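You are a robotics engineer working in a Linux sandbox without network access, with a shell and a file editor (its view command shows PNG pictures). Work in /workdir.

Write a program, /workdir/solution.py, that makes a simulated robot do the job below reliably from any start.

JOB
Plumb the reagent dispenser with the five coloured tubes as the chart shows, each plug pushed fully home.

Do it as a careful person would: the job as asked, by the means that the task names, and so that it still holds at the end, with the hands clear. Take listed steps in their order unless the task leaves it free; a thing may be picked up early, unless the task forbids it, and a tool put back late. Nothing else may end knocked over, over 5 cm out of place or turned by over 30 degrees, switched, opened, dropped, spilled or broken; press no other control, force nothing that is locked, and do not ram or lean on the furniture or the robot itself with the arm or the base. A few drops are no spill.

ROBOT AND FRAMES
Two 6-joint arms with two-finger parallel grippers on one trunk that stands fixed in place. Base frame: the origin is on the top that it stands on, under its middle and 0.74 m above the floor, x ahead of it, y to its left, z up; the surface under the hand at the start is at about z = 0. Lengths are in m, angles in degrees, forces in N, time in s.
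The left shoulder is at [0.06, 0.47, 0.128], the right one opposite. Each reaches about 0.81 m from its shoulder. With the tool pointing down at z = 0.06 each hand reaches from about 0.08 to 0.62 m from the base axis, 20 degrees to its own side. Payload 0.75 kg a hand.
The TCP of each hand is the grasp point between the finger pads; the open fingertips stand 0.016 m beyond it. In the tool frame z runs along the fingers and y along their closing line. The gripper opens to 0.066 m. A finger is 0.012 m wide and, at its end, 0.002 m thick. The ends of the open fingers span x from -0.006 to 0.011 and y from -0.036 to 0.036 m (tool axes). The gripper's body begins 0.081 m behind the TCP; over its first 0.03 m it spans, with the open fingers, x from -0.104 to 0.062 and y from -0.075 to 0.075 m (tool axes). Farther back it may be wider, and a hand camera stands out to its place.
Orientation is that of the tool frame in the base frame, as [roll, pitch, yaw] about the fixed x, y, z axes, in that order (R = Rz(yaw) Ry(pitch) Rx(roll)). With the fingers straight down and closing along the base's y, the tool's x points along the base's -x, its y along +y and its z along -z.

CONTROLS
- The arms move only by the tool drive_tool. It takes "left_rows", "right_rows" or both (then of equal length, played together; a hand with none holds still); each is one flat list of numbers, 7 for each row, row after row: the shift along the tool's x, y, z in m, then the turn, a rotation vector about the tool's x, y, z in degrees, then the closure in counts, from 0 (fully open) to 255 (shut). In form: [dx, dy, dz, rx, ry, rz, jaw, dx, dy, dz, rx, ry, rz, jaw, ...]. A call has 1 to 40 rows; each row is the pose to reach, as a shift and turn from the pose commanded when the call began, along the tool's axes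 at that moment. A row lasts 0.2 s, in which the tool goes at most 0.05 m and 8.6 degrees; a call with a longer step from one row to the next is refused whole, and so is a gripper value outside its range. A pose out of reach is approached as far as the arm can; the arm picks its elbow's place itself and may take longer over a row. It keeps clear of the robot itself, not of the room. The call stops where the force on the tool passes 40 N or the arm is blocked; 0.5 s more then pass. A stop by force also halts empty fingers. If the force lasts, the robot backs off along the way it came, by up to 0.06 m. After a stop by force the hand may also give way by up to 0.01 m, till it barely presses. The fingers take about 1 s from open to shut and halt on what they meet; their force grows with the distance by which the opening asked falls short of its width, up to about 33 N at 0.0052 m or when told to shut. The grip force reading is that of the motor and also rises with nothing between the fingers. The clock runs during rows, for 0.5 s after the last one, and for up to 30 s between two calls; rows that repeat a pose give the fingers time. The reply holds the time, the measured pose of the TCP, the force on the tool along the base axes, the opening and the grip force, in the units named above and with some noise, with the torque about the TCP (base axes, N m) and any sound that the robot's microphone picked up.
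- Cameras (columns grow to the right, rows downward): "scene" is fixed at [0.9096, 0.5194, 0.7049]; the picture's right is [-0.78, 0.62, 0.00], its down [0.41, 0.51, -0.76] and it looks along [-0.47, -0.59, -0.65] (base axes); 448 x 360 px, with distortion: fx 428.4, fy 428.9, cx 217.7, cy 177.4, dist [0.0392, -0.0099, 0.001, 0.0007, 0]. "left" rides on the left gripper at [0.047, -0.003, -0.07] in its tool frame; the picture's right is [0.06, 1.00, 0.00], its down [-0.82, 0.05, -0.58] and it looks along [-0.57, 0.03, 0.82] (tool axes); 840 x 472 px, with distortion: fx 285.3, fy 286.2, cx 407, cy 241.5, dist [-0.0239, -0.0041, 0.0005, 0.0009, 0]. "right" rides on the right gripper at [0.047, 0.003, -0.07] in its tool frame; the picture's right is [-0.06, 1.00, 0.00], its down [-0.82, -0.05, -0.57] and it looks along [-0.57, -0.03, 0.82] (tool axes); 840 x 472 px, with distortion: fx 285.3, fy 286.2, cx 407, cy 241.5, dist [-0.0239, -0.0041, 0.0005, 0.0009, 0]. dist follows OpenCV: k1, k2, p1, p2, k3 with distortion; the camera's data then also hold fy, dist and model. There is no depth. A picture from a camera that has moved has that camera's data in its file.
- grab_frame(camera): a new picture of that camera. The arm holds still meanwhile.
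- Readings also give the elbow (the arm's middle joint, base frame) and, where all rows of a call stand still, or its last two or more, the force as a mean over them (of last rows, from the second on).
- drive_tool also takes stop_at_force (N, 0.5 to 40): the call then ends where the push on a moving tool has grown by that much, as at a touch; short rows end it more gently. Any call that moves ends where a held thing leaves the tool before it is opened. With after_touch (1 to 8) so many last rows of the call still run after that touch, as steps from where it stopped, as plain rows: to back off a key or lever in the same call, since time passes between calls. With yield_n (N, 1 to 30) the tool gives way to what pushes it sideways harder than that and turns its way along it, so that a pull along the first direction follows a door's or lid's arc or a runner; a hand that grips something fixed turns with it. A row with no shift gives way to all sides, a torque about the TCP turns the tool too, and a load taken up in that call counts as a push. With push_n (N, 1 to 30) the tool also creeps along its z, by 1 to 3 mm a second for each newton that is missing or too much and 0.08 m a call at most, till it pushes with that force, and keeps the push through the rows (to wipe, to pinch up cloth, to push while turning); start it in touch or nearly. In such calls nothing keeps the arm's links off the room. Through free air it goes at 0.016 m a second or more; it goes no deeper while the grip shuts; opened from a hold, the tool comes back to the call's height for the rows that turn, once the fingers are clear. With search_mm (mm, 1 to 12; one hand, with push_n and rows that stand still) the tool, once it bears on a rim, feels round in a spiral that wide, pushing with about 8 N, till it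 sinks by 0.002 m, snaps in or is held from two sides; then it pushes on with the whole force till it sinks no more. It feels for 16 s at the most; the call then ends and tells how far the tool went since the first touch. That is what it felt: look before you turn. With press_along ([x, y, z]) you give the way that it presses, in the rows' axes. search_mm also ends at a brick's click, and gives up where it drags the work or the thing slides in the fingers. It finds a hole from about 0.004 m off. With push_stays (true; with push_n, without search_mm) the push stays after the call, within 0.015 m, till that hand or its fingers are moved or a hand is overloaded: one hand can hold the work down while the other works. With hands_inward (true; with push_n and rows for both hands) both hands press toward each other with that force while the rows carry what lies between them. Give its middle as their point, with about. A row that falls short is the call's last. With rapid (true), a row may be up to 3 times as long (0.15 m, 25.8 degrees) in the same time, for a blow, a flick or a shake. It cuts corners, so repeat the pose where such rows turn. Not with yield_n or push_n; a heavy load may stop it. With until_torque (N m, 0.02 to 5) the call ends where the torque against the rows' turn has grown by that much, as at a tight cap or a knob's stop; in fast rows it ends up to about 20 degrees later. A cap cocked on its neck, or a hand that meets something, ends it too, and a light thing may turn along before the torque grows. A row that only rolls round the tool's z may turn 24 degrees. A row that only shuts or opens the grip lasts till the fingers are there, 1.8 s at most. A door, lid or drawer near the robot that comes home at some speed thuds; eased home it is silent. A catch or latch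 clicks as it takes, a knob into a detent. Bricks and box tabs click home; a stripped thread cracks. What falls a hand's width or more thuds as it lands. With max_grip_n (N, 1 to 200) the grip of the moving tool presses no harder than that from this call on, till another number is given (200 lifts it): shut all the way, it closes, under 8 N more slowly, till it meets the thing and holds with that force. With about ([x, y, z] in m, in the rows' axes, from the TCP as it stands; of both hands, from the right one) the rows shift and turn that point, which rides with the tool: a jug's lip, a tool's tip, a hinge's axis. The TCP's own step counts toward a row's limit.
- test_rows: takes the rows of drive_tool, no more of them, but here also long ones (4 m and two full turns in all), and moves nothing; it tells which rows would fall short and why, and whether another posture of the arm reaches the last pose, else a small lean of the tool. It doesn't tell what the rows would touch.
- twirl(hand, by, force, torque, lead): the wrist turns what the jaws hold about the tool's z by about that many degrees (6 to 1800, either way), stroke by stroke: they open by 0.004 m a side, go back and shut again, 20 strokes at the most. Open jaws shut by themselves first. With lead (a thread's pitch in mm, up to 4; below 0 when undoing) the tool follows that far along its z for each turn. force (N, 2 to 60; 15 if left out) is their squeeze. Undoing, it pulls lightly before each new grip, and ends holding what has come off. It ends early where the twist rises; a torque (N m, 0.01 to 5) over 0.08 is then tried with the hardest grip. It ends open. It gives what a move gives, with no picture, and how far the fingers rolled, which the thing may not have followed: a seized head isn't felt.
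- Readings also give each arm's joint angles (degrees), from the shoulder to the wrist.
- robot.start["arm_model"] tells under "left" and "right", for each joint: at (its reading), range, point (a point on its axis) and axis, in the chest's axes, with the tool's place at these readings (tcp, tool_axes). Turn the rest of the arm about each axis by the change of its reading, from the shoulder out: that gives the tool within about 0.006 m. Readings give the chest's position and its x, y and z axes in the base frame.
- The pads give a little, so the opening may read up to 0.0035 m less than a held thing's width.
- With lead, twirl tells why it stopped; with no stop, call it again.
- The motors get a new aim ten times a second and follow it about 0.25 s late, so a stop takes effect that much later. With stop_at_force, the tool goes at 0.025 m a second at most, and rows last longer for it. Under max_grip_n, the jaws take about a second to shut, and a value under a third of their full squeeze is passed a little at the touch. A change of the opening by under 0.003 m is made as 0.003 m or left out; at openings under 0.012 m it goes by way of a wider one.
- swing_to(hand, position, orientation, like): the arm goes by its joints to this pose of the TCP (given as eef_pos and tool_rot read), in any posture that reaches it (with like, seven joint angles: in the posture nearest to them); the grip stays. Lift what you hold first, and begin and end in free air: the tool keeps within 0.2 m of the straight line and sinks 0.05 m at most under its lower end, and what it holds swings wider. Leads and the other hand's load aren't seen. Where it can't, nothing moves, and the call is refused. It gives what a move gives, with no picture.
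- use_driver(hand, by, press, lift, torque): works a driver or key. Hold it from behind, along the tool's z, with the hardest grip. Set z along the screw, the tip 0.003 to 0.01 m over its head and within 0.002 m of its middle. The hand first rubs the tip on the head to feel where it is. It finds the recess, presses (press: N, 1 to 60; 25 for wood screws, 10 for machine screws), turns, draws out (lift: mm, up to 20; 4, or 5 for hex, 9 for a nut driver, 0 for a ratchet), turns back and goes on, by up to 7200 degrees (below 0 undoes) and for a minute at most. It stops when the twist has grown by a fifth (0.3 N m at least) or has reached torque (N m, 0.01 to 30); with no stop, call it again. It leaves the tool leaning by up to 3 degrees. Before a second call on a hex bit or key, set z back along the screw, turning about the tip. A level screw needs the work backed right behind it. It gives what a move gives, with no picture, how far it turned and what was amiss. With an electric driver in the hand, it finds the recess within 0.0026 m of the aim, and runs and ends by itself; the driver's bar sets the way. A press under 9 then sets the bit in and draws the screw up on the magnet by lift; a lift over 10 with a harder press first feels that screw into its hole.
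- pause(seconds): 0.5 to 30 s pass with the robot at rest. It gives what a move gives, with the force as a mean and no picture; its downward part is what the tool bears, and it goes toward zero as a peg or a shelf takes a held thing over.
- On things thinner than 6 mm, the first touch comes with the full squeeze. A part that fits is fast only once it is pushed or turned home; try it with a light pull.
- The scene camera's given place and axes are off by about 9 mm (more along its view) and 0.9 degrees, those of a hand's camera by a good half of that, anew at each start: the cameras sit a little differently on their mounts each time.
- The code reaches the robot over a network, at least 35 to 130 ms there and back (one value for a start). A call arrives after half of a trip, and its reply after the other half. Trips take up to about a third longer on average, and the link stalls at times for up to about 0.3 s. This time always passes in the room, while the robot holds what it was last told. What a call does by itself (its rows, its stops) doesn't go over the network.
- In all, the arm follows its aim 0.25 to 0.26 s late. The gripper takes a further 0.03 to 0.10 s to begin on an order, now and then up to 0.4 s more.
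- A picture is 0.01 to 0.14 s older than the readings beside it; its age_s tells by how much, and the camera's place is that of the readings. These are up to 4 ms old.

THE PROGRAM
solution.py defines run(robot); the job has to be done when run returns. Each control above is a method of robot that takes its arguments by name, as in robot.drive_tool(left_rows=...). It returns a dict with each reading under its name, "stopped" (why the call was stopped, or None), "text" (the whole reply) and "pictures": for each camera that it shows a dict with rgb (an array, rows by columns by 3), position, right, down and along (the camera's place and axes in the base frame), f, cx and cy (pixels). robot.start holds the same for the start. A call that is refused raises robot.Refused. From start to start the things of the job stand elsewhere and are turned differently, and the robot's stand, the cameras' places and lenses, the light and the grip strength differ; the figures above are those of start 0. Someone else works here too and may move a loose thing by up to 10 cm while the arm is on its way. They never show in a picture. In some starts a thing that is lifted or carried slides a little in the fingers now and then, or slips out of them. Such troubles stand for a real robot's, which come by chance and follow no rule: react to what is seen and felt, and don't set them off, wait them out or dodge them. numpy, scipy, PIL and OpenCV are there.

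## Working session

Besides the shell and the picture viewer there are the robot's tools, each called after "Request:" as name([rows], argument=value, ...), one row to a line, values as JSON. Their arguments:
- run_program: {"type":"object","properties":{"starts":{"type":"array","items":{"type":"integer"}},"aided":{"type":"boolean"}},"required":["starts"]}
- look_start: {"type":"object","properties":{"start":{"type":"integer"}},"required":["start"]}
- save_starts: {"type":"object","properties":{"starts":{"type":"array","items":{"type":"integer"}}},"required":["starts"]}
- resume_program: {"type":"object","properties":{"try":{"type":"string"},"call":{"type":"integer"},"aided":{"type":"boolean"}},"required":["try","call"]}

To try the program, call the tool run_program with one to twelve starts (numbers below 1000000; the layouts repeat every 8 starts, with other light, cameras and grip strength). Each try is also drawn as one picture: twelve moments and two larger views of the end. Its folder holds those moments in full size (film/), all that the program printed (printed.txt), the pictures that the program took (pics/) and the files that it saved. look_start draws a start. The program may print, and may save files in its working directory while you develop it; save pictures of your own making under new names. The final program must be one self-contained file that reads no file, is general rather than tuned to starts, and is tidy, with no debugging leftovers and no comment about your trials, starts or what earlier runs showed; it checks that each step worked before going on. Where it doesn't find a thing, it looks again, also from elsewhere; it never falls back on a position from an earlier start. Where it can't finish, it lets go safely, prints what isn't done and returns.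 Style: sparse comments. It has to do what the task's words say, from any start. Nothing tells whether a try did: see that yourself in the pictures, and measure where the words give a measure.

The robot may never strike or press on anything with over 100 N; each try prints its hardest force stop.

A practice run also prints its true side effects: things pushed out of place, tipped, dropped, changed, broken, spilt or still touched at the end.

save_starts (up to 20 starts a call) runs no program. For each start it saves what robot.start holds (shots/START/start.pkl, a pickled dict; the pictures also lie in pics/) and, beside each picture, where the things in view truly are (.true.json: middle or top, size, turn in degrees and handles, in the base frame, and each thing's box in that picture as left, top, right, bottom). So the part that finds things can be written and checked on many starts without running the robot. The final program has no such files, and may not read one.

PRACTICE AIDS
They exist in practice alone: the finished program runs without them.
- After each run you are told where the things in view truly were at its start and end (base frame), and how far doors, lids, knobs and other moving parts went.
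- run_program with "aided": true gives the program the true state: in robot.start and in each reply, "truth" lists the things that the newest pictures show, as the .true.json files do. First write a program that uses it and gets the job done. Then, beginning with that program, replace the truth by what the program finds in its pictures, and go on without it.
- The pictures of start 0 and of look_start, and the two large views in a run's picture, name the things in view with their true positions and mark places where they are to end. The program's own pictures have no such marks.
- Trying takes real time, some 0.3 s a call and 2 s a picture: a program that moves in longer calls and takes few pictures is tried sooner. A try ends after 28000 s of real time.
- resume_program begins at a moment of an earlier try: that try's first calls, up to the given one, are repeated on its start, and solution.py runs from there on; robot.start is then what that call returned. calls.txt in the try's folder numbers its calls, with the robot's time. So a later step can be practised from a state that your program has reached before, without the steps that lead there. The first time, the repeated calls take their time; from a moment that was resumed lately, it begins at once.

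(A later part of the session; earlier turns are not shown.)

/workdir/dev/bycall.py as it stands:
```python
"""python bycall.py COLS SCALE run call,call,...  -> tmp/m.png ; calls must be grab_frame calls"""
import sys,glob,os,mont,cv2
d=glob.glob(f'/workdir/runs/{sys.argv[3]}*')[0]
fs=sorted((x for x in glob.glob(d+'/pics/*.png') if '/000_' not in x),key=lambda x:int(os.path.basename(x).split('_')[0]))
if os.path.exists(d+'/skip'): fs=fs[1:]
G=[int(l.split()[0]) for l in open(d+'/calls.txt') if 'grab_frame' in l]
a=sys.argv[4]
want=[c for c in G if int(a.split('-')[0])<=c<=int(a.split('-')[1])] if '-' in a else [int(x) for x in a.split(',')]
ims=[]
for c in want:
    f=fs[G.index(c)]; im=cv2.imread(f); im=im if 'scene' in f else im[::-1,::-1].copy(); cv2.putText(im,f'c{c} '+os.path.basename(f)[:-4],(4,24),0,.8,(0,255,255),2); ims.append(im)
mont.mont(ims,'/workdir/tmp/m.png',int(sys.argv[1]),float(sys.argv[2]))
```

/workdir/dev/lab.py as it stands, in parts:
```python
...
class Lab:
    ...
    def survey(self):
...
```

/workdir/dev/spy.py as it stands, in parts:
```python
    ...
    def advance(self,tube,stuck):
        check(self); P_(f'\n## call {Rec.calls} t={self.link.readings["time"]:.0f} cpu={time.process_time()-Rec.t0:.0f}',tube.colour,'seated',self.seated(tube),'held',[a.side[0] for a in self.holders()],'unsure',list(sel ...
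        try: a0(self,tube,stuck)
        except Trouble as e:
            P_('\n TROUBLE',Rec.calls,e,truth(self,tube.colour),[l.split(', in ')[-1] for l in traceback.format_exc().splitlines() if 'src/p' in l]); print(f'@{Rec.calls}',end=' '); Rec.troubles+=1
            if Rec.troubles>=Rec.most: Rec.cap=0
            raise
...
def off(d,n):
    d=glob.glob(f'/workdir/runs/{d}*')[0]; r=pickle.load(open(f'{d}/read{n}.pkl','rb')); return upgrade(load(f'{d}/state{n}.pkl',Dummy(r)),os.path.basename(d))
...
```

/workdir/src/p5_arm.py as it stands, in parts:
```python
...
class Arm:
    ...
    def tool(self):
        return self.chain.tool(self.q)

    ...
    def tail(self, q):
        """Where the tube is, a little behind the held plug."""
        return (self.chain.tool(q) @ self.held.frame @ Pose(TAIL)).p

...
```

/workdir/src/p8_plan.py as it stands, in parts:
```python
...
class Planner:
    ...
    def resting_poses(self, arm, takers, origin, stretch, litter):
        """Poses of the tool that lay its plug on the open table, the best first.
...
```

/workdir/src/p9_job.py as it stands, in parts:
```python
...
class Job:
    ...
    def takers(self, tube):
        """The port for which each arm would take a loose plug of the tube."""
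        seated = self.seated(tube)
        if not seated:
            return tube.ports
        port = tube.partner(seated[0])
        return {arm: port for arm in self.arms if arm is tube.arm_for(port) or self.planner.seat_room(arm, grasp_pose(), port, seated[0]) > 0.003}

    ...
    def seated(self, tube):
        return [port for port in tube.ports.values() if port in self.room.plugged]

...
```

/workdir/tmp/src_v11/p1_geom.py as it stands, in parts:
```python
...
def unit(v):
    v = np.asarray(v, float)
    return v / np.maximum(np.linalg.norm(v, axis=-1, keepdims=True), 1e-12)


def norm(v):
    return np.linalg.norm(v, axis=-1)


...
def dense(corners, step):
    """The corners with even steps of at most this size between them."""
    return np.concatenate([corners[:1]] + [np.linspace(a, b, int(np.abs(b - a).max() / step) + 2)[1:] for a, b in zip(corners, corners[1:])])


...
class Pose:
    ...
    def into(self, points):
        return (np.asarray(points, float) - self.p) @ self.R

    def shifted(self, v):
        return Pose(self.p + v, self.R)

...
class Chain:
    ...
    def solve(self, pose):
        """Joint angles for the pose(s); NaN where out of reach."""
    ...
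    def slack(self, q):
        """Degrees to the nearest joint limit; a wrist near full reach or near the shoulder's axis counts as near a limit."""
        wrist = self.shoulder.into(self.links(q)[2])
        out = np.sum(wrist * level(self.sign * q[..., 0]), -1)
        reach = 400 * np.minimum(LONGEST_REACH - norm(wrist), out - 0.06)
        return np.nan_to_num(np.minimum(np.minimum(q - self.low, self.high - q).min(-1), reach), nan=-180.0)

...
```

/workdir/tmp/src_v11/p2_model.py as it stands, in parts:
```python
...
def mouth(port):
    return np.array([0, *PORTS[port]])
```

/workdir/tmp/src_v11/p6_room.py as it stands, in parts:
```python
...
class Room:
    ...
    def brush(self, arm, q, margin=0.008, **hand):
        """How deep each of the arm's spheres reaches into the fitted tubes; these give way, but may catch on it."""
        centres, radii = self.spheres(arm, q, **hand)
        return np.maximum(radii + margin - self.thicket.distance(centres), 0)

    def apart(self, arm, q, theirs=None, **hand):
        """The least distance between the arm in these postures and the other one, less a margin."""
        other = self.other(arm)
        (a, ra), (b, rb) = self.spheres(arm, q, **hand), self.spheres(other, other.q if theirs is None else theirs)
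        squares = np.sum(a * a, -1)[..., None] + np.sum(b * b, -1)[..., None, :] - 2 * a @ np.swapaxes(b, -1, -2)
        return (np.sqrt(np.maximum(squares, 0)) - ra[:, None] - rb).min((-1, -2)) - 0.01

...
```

```bash
cd /workdir; sed -n '/^## call 5[6-9]/,$p' runs/063_start101/log.txt | cut -c1-360 | head -120
```

```text
## call 571 t=882 cpu=115 green seated [] held ['l'] unsure [] 
 hanging want [0.11 0.06 0.1 ] at [0.137 0.064 0.115] held l [0.11  0.06  0.383] [-0.01  0.02  1.  ] tilt 21 cost 2.4 lean 53 clear 16
 follow 132 [ 3.9 -0.4 -1.2 -1.4  2.   0.5] tilt 19
 <drag r c583 147 deepest 9> follow 133 [-1.3  0.   1.2  0.1 -0.2 -0. ] tilt 19
 follow 134 [-0.3 -0.1 -1.8 -0.3  0.9  0. ] tilt 18
 held l 135 gap 0.0147 pad [-2.9  0.1  0.1] lean 91.5 chg 1.5 0.7 92/0.53 T 90
 held r 136 gap 0.0129 pad [ 0.5 -0.1 -1.3] lean 52.2 chg 3.7 0.5 52/0.47 T 55/87

## call 592 t=915 cpu=122 green seated [] held ['l', 'r'] unsure [] 
 <LAG c593 29> <OFF c593 [ 2.  -1.  -1.   1.7 -0.3  0.3] > <LAG c595 40> <OFF c595 [ 2.7 -1.5 -1.4  2.3 -0.8  0.5] > <LAG c597 26> <OFF c597 [ 2.5 -0.3 -0.6  1.1 -0.  -0.3] > laid l [0.115 0.186 0.015] 103 dip 1
 <LAG c600 28> <OFF c600 [-1.5  2.2  0.3 -0.9  1.4 -0.1] >
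## call 605 t=937 cpu=123 green seated [] held ['r'] unsure [] 
 <DRIVE c606 the arm did not get to its pose: stopped in row 11 (right hand): the arm was blocked (forearm on something outside); the commanded pose is now the measured one>
 TROUBLE 606 the arm did not get to its pose: stopped in row 11 (right hand): the arm was blocked (forearm on something outside); the commanded pose is now the measured one [([0.053, 0.139, 0.142], -71.0, 17), ([0.04, 0.313, 0.216], 3.0, 73)] ['advance', 'catch', 'give_way', 'park', 'go', 'follow', 'drive']

## call 606 t=940 cpu=123 green seated [] held ['r'] unsure [] 
 <DRIVE c608 the arm did not get to its pose: stopped in row 6 (left hand): the force on the tool passed its limit at 40 N (the readings are from after the stop); the commanded pose is now the measured one>
 TROUBLE 608 the arm did not get to its pose: stopped in row 6 (left hand): the force on the tool passed its limit at 40 N (the readings are from after the stop); the commanded pose is now the measured one [([0.03, 0.161, 0.159], -63.0, 17), ([-0.026, 0.358, 0.24], 25.0, 56)] ['advance', 'catch', 'give_way', 'park', 'go', 'follow', 'drive']

## call 608 t=943 cpu=123 green seated [] held ['r'] unsure [] 
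 <DRIVE c610 the arm did not get to its pose: stopped in row 3 (right hand): the held thing left the tool; the commanded pose is now the measured one>
 TROUBLE 610 the arm did not get to its pose: stopped in row 3 (right hand): the held thing left the tool; the commanded pose is now the measured one [([-0.209, 0.517, 0.189], 114.0, 118), ([-0.023, 0.441, 0.25], 47.0, 55)] ['advance', 'catch', 'give_way', 'park', 'go', 'follow', 'drive']
 <DRIVE c611 the arm did not get to its pose: it fell short>
## call 611 t=947 cpu=124 green seated [] held [] unsure [] 
 <drag r c611 318 deepest 7>
 TROUBLE 623 the plug is no longer where it was [([-0.022, 0.312, 0.008], -173.0, 84), ([0.103, 0.37, 0.012], -33.0, 60)] ['advance', 'pick', 'close_in']

## call 623 t=971 cpu=126 green seated [] held [] unsure [] 
 follow 142 [ 1.   0.1  0.4 -3.1 -1.7  9.3] tilt 90
 follow 143 [ 4.  -5.6  0.1  0.1  0.3  0.7] tilt 90
 follow 144 [ 4.  -6.2 -0.1 -0.  -0.3  1.7] tilt 90
 follow 145 [ 4.  -7.  -0.1  0.3 -0.3  0.1] tilt 90
 follow 146 [ 3.8 -5.2 -0.1  0.1 -0.  -2.1] tilt 90

 TROUBLE 643 the fingers did not close on the plug [([0.024, 0.305, 0.008], 179.0, 85), ([0.132, 0.335, 0.008], 61.0, 94)] ['advance', 'pick', 'close_in', 'grab']

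## call 644 t=993 cpu=127 green seated [] held [] unsure [] STUCK
 follow 149 [-0.   1.6  2.4  1.8  0.6  1.9] tilt 90
 follow 150 [-0.8  0.9  0.  -0.2  0.2 -2.5] tilt 90
 held l 151 gap 0.0147 pad [ 4.5  0.1 -1.8] lean 53.3 chg 4.1 0.7 53/0.49 T -127/53

## call 660 t=1013 cpu=128 green seated [] held ['l'] unsure [] 
 hanging want [0.11 0.06 0.1 ] at [ 0.126 -0.01   0.183] held l [0.112 0.04  0.377] [ 0.11 -0.36  0.93] tilt 67 cost 5.8 lean 47 clear 16
 hanging want [0.11 0.06 0.1 ] at [0.103 0.062 0.105] held l [0.096 0.112 0.296] [ 0.11 -0.36  0.93] tilt 69 cost 6.8 lean 65 clear 4
 hanging want [0.11 0.06 0.1 ] at [0.121 0.065 0.094] held l [0.104 0.113 0.29 ] [ 0.1  -0.36  0.93] tilt 54 cost 9.7 lean 65 clear 9
 follow 161 [-5.6 -2.3  3.5  5.4  9.1 10.7] tilt 63
 <drag r c695 575 deepest 13> follow 162 [-0.1 -0.2  0.9 -2.1 -1.4 -2.8] tilt 60
 <drag r c697 263 deepest 13> follow 163 [-1.6  0.9  0.3  0.8  1.8  1.9] tilt 62
 held l 164 gap 0.0147 pad [ 2.7  0.2 -1.2] lean 52.9 chg 1.9 0.7 52/0.42 T 52/98
 held r 165 gap 0.0129 pad [-5.1  0.2 -1.8] lean 76.0 chg 0.4 1.6 76/0.48 T -26/79

## call 704 t=1096 cpu=139 green seated [] held ['l', 'r'] unsure [] 
 <drag r c705 536 deepest 13>
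## call 706 t=1100 cpu=139 green seated [] held ['l'] unsure [] 
 <drag r c706 363 deepest 13> <OFF c719 [ 0.2 -0.7  1.5  0.1 -1.   0.6] > hanging want [0.11 0.06 0.1 ] at [ 0.122 -0.014  0.19 ] held l [0.117 0.037 0.378] [ 0.1  -0.36  0.93] tilt 55 cost 3.6 lean 47 clear 16
 follow 172 [ 4.1  0.7 -2.1 -5.6 30.8 -5.4] tilt 64
 <drag r c728 149 deepest 12> follow 173 [ -0.2  -0.5   0.1 -27.6  46.2 -26.7] tilt 66
 <drag r c730 421 deepest 19> <drag r c731 130 deepest 20> follow 174 [ 0.9 -0.1 -0.  -1.5 -0.1  1. ] tilt 65
 <drag r c733 135 deepest 20> held l 175 gap 0.0147 pad [ 2.3  0.1 -1.1] lean 52.9 chg 0.4 0.1 53/0.47 T 52/98
 held r 176 gap 0.0144 pad [-4.  -0.2 -3. ] lean 46.8 chg 0.5 0.6 47/0.55 T 47/175

## call 738 t=1153 cpu=148 green seated [] held ['l', 'r'] unsure [] 
 <drag r c738 326 deepest 19> <drag r c739 165 deepest 15> <drag r c740 200 deepest 11> <drag r c741 521 deepest 11> <drag r c742 526 deepest 10> <drag r c743 346 deepest 13> <drag r c744 226 deepest 12> <OFF c768 [-0.1 -0.9  1.9 -0.4 -0.3 -1.1] [-0.1  0.1 -0.1  0.5  0.  -0.4] > <drag l c781 229 deepest 13> <drag l c782 195 deepest 13> held l 177 gap 0.0147 
 port valve OUT hd 36 fix [-1.  -0.6  0.3  0.2 -0.1 -0.1] 42 0.74 tip [ 1.  -0.1  3.9] tilt 1.2
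 [1N 9.9 ] [4N 8.7 ] [7N 5.9 ] held l 178 gap 0.0147 pad [ 2.8  0.1 -1.1] lean 52.5 chg 0.2 0.4 49/0.48 T 53
 [8N 4.8 ] [11N -0.1 snap] [14N -0.0 ] [0N 0.0 ] home valve OUT 179 0.0 true [-1.0] d13 e18

## call 803 t=1234 cpu=158 green seated ['valve OUT'] held ['r'] unsure [] 
 <drag l c803 407 deepest 8> held r 180 gap 0.0141 pad [-3.2 -0.1 -3.2] lean 46.8 chg 0.8 0.5 47/0.43 T 46
 port pump IN hd -150 fix [-0.3 -0.2  0.3  0.1  0.3  0.2] 38 0.76 tip [0.2 1.5 4.2] tilt 0.8
 [1N 9.4 ] [4N 7.4 ] held r 181 gap 0.0141 pad [-3.2 -0.1 -3.2] lean 46.8 chg 0.0 0.0 47/0.37 T 46/48
 [8N 3.1 ] [11N -0.9 snap] [14N -0.9 ] [0N -0.6 ] home pump IN 182 -0.3 true [-1.0] d12 e23
 <drag r c825 431 deepest 8>
 traced [183, 184, 185, 186, 187, 188, 189] {'blue': 595, 'red': 1149, 'orange': 613, 'yellow': 911, 'green': 551} cpu 8
 home valve 1 190 -0.5 true [-1.0] d18 e23
 home valve 2 190 0.2 true [-1.0] d15 e28
 home bottle C 191 -0.2 true [-1.0] d19 e19
 home bottle A 191 -0.1 true [-1.0] d18 e20
 home bottle B 191 -0.0 true [-1.0] d17 e22
 home nozzle 192 1.2 true [0.0] d15 e26
 home nozzle 193 0.9 true [0.0] d15 e26
 home nozzle 194 1.5 true [0.0] d17 e5
 home pump OUT 195 -5.5 true [6.0] d17 e28
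 home pump OUT 196 None true [6.0] d19 e20
 home pump IN 196 -0.5 true [-1.0] d15 e24
 home pump OUT 197 7.4 true [6.0] d18 e30
 home valve 3 198 -0.0 true [-1.0] d16 e25
 home valve OUT 198 0.0 true [-1.0] d14 e31

 gauged 9 {'valve 1': -0.5, 'bottle C': -0.2, 'valve 2': 0.2, 'bottle A': -0.1, 'nozzle': 1.2, 'pump OUT': inf, 'valve 3': -0.0, 'bottle B': -0.0, 'valve OUT': 0.0, 'pump IN': -0.5}

## call 868 t=1397 cpu=183 orange seated ['nozzle', 'pump OUT'] held [] unsure ['nozzle', 'pump OUT'] 
 home nozzle 199 1.2 true [0.0] d13 e18
 [8N 1.1 ] [11N 1.1 ] [14N 1.1 ] [17N 1.0 ] [20N 0.6 ] [23N 0.3 ] [26N -0.7 ] [0N -0.6 ] home nozzle 200 0.3 true [-1.0] d13 e17

## call 889 t=1424 cpu=184 orange seated ['nozzle', 'pump OUT'] held [] unsure ['pump OUT'] 
 home pump OUT 201 None true [6.0] d13 e16
 <drag r c893 218 deepest 7> <drag r c894 399 deepest 7> <drag r c898 500 deepest 7>
 TROUBLE 899 the fingers did not close on the plug [([-0.006, 0.16, 0.084], -129.0, 30), ([0.0, 0.222, 0.116], -132.0, 0)] ['advance', 'retake', 'grab']

## call 899 t=1445 cpu=187 orange seated ['nozzle'] held [] unsure [] 
 follow 204 [ -3.3   1.9   6.  -10.5  -5.1  -5.9] tilt 36
 follow 205 [ 3.8  1.7 -8.5  8.2  2.2  5.8] tilt 32
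 follow 206 [ -2.2  15.6  -2.4  -4.   -3.8 -12.1] tilt 37
 follow 207 [  3.2 -10.3  -0.   13.6   1.9  -5.7] tilt 32
 follow 208 [ -7.9  11.    5.7 -21.2  -1.9   6.2] tilt 40

 TROUBLE 921 the fingers did not close on the plug [([-0.006, 0.158, 0.083], -124.0, 39), ([0.0, 0.222, 0.116], -132.0, 0)] ['advance', 'pick', 'close_in', 'grab']

## call 922 t=1494 cpu=198 orange seated ['nozzle'] held [] unsure [] 
 follow 211 [ 1.4  4.1  0.4  7.  -3.4  1.4] tilt 31
 <drag r c931 114 deepest 6> follow 212 [ -4.9   7.2   3.9  16.6   3.4 -33.8] tilt 30
 follow 213 [  0.4 -14.    4.9  -4.6  -1.5 -13.1] tilt 32
 follow 214 [  1.1   5.7  -4.2  -2.2  -4.6 -16.7] tilt 37
 follow 215 [  5.1  10.  -10.4  29.  -19.2 -49.1] tilt 37
 <OFF c940 [ 0.1 -1.6  3.  -0.3 -1.   0.4] > <OFF c942 [ 0.  -0.9  1.7 -0.1 -0.8  0.1] > <OFF c945 [-0.   1.6 -3.2 -0.1  1.8  0. ] > held r 216 gap 0.0135 pad [-5.6 -1.5 -4.2] lean 38.2 chg 6.7 13.1 28/0.50 T 0/46

## call 946 t=1538 cpu=208 orange seated ['nozzle'] held ['r'] unsure [] 
 <OFF c949 [ 0.  -0.6  1.2 -0.  -0.1 -0. ] > <drag r c953 192 deepest 7> held r 217 gap 0.0126 pad [-8.5 -1.1 -3.1] lean 28.4 chg 2.2 10.1 28/0.53 T 28/47
 port pump OUT hd -100 fix [-0.9  0.  -0.5  0.1 -0.2  0.3] 25 0.56 tip [1.9 1.9 4.7] tilt 10.3
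```

View /workdir/runs/063_start101/film.png

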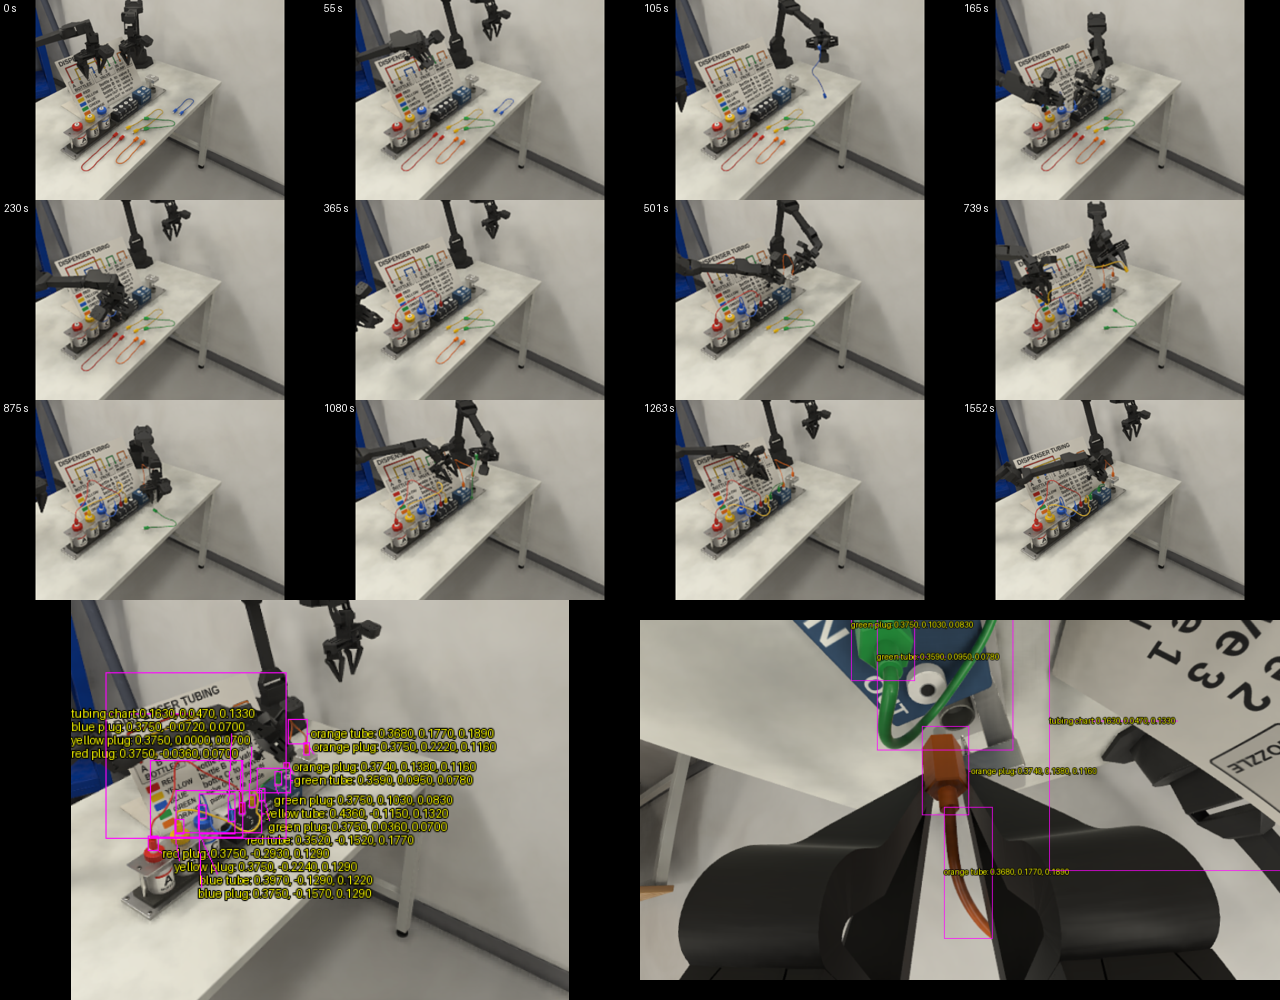

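```bash
cd /workdir/dev; tail -22 ../runs/063_start101/log.txt | cut -c1-260 | head -12; cat > k31.py <<'E'
from spy import *
job=off('063_start101',592); tube=next(t for t in job.tubes if t.colour=='green'); l,r=job.arms
print('len',tube.length,'tether',tube.tether,'l',l.tool.p,l.tool.R[:,2],'r',r.tool.p,r.tool.R[:,2],r.tail(r.q))
r0=job.room.route
def route(g,**k):
    p=r0(g,**k); print('route',k['leeway'].args[1],p is not None); return p
job.room.route=route
class Stop(Exception): pass
def follow(arms,path,pace):
    p=dense(path,3.)[:,0]; T=l.chain.tool(p); t=l.tail(p); o=r.tail(r.q)
    for k in list(range(0,len(p),max(len(p)//14,1)))+[len(p)-1]:
        print(k,t[k].round(3),'span',norm(t[k]-o).round(3),'lead',unit(T[k].into(o)).round(2),'z',T.R[k][:,2].round(2),'x',T.R[k][:,0].round(2),'rlead',unit(r.tool.into(t[k])).round(2),'apart',job.room.apart(l,p[k]).round(3))
    raise Stop
core.follow=follow
try: job.advance(tube,False)
except Stop: pass
E
python k31.py; sed -n 592,612p ../runs/063_start101/calls.txt | tr '\n' ';'; python bycall.py 3 0.5 063_start101 575-625
```

```text
 TROUBLE 957 no room to lay the plug down [([-0.001, 0.138, 0.116], -173.0, 12), ([0.0, 0.222, 0.116], -132.0, 0)] ['advance', 'lay_down']

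## call 957 t=1552 cpu=217 orange seated ['nozzle'] held ['r'] unsure [] STUCK

 TROUBLE 957 no room to lay the plug down [([-0.001, 0.138, 0.116], -173.0, 12), ([0.0, 0.222, 0.116], -132.0, 0)] ['advance', 'lay_down']

## call 957 t=1552 cpu=219 orange seated ['nozzle'] held ['r'] unsure [] 

 TROUBLE 957 no room to lay the plug down [([-0.001, 0.138, 0.116], -173.0, 12), ([0.0, 0.222, 0.116], -132.0, 0)] ['advance', 'lay_down']

## call 957 t=1552 cpu=221 orange seated ['nozzle'] held ['r'] unsure [] 
len 0.28082 tether 0.20316831854702636 l [0.1071 0.0696 0.3813] [ 0.2557 -0.9667  0.0062] r [0.1318 0.063  0.1212] [ 0.9401  0.1029 -0.3251] [0.1323 0.0635 0.1468]
route (0.5, 0.35) True
0 [0.11  0.059 0.349] span 0.203 lead [-0.99 -0.1   0.05] z [ 0.26 -0.97  0.01] x [0.   0.01 1.  ] rlead [-0.91 -0.02 -0.42] apart 0.067
4 [0.125 0.059 0.325] span 0.178 lead [-0.97  0.22  0.12] z [ 0.19 -0.98 -0.1 ] x [-0.29 -0.15  0.95] rlead [-0.93 -0.03 -0.36] apart 0.07
8 [0.141 0.062 0.299] span 0.152 lead [-0.83  0.52  0.23] z [ 0.13 -0.97 -0.22] x [-0.55 -0.26  0.8 ] rlead [-0.96 -0.03 -0.28] apart 0.053
12 [0.156 0.066 0.273] span 0.129 lead [-0.59  0.72  0.37] z [ 0.08 -0.93 -0.35] x [-0.76 -0.29  0.58] rlead [-0.99 -0.01 -0.17] apart 0.041
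16 [0.17  0.073 0.247] span 0.108 lead [-0.26  0.79  0.55] z [ 0.05 -0.88 -0.47] x [-0.91 -0.24  0.35] rlead [-1.    0.03 -0.03] apart 0.037
20 [0.183 0.08  0.222] span 0.092 lead [0.11 0.65 0.75] z [ 0.02 -0.81 -0.59] x [-0.99 -0.12  0.12] rlead [-0.99  0.09  0.15] apart 0.043
24 [0.192 0.088 0.196] span 0.081 lead [0.41 0.19 0.89] z [ 0.   -0.72 -0.7 ] x [-1.    0.06 -0.06] rlead [-0.92  0.17  0.35] apart 0.038
28 [0.2   0.099 0.17 ] span 0.08 lead [ 0.4  -0.51  0.76] z [-0.01 -0.61 -0.79] x [-0.95  0.26 -0.19] rlead [-0.77  0.3   0.57] apart 0.032
32 [0.207 0.113 0.144] span 0.09 lead [ 0.08 -0.91  0.4 ] z [-0.01 -0.49 -0.87] x [-0.85  0.47 -0.25] rlead [-0.52  0.44  0.73] apart 0.039
36 [0.213 0.131 0.119] span 0.109 lead [-0.24 -0.97  0.08] z [-0.01 -0.36 -0.93] x [-0.71  0.66 -0.25] rlead [-0.26  0.55  0.8 ] apart 0.06
40 [0.218 0.154 0.095] span 0.135 lead [-0.48 -0.87 -0.14] z [-0.   -0.21 -0.98] x [-0.54  0.82 -0.18] rlead [-0.06  0.63  0.77] apart 0.068
44 [0.222 0.18  0.073] span 0.165 lead [-0.63 -0.71 -0.32] z [ 0.01 -0.06 -1.  ] x [-0.37  0.93 -0.06] rlead [0.07 0.69 0.72] apart 0.079
48 [0.22  0.184 0.048] span 0.179 lead [-0.64 -0.63 -0.44] z [ 0.01 -0.03 -1.  ] x [-0.31  0.95 -0.03] rlead [0.2  0.67 0.72] apart 0.078
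52 [0.202 0.178 0.048] span 0.166 lead [-0.68 -0.55 -0.48] z [ 0.01 -0.03 -1.  ] x [-0.29  0.96 -0.03] rlead [0.27 0.7  0.66] apart 0.062
56 [0.178 0.174 0.045] span 0.157 lead [-0.74 -0.43 -0.51] z [ 0.01 -0.03 -1.  ] x [-0.28  0.96 -0.03] rlead [0.36 0.75 0.56] apart 0.044
60 [0.15  0.175 0.042] span 0.154 lead [-0.8  -0.27 -0.53] z [ 0.01 -0.02 -1.  ] x [-0.27  0.96 -0.03] rlead [0.46 0.8  0.39] apart 0.025
62 [0.134 0.176 0.04 ] span 0.156 lead [-0.82 -0.18 -0.54] z [ 0.01 -0.02 -1.  ] x [-0.26  0.97 -0.03] rlead [0.51 0.81 0.29] apart 0.016
592 915.4 s grab_frame;593 924.0 s drive_tool;594 925.0 s swing_to;595 926.8 s drive_tool;596 928.6 s drive_tool;597 930.4 s drive_tool;598 931.7 s drive_tool;599 932.6 s swing_to;600 933.7 s drive_tool;601 934.9 s drive_tool;602 936.2 s drive_tool;603 937.2 s drive_tool;604 940.0 s drive_tool;605 941.1 s swing_to;606 943.2 s drive_tool;607 944.2 s swing_to;608 946.0 s drive_tool;609 947.3 s drive_tool;610 949.5 s swing_to;611 956.6 s drive_tool;612 957.5 s swing_to;
```

View /workdir/tmp/m.png

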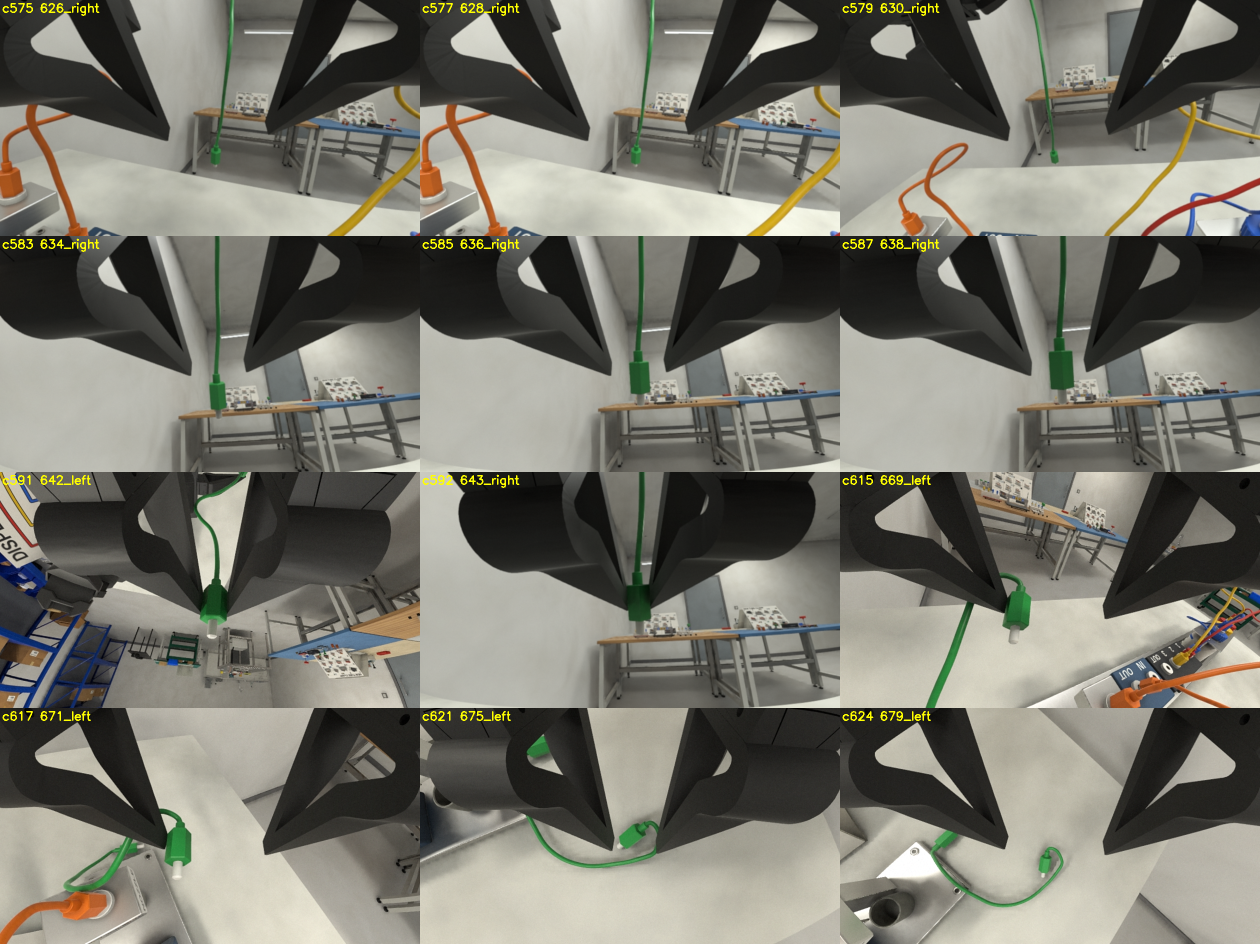

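```bash
cd /workdir/dev; cat > k32.py <<'E'
from spy import *
job=off('063_start101',957); tube=next(t for t in job.tubes if t.colour=='orange'); l,r=job.arms
print('len',tube.length,'tether',tube.tether,'r',r.tool.p,r.tool.R[:,2],r.tail(r.q),r.chain.slack(r.q),job.room.brush(r,r.q,.012).max())
reins=job.reins(tube,r); seated=job.seated(tube)
tools=job.planner.resting_poses(r,job.takers(tube),mouth(seated[0]),.55*tube.length,job.survey.litter); print(len(tools))
tools=[t for t in tools if reins({r:r.chain.solve(t)})>.01]; print(len(tools))
for t in tools[:5]:
    P=t@r.held.frame; print(P.p.round(3),P.R[:,2].round(2),[job.room.route({r:r.chain.solve(t.shifted(.03*UP))},leeway=reins,effort=150,most_drag=d) is not None for d in (.0005,.0015,.005)])
E
python k32.py; grep -c "" /dev/null; cd ../runs; for d in 055 058 063; do grep -h -A1 "held \['l', 'r'\]" ${d}_*/log.txt | grep -c " laid "; done; grep -h -B3 "^## .*seated \[\] held \['[lr]'\]" 0{55,58,63}_*/log.txt | grep -E "^ held . [0-9]+ gap" | awk '{for(i=1;i<=NF;i++) if($i=="lean") print int($(i+1)/10)*10}' | sort -n | uniq -c
```

```text
len 0.2916 tether 0.21098969427582936 r [0.0033 0.1421 0.1315] [ 0.0565  0.6127 -0.7883] [0.0014 0.1344 0.1503] 3.0465497680011833 0.014640974957495927
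833
0
0
3
4
4
      1 40
     81 50
      2 100
      3 120
```

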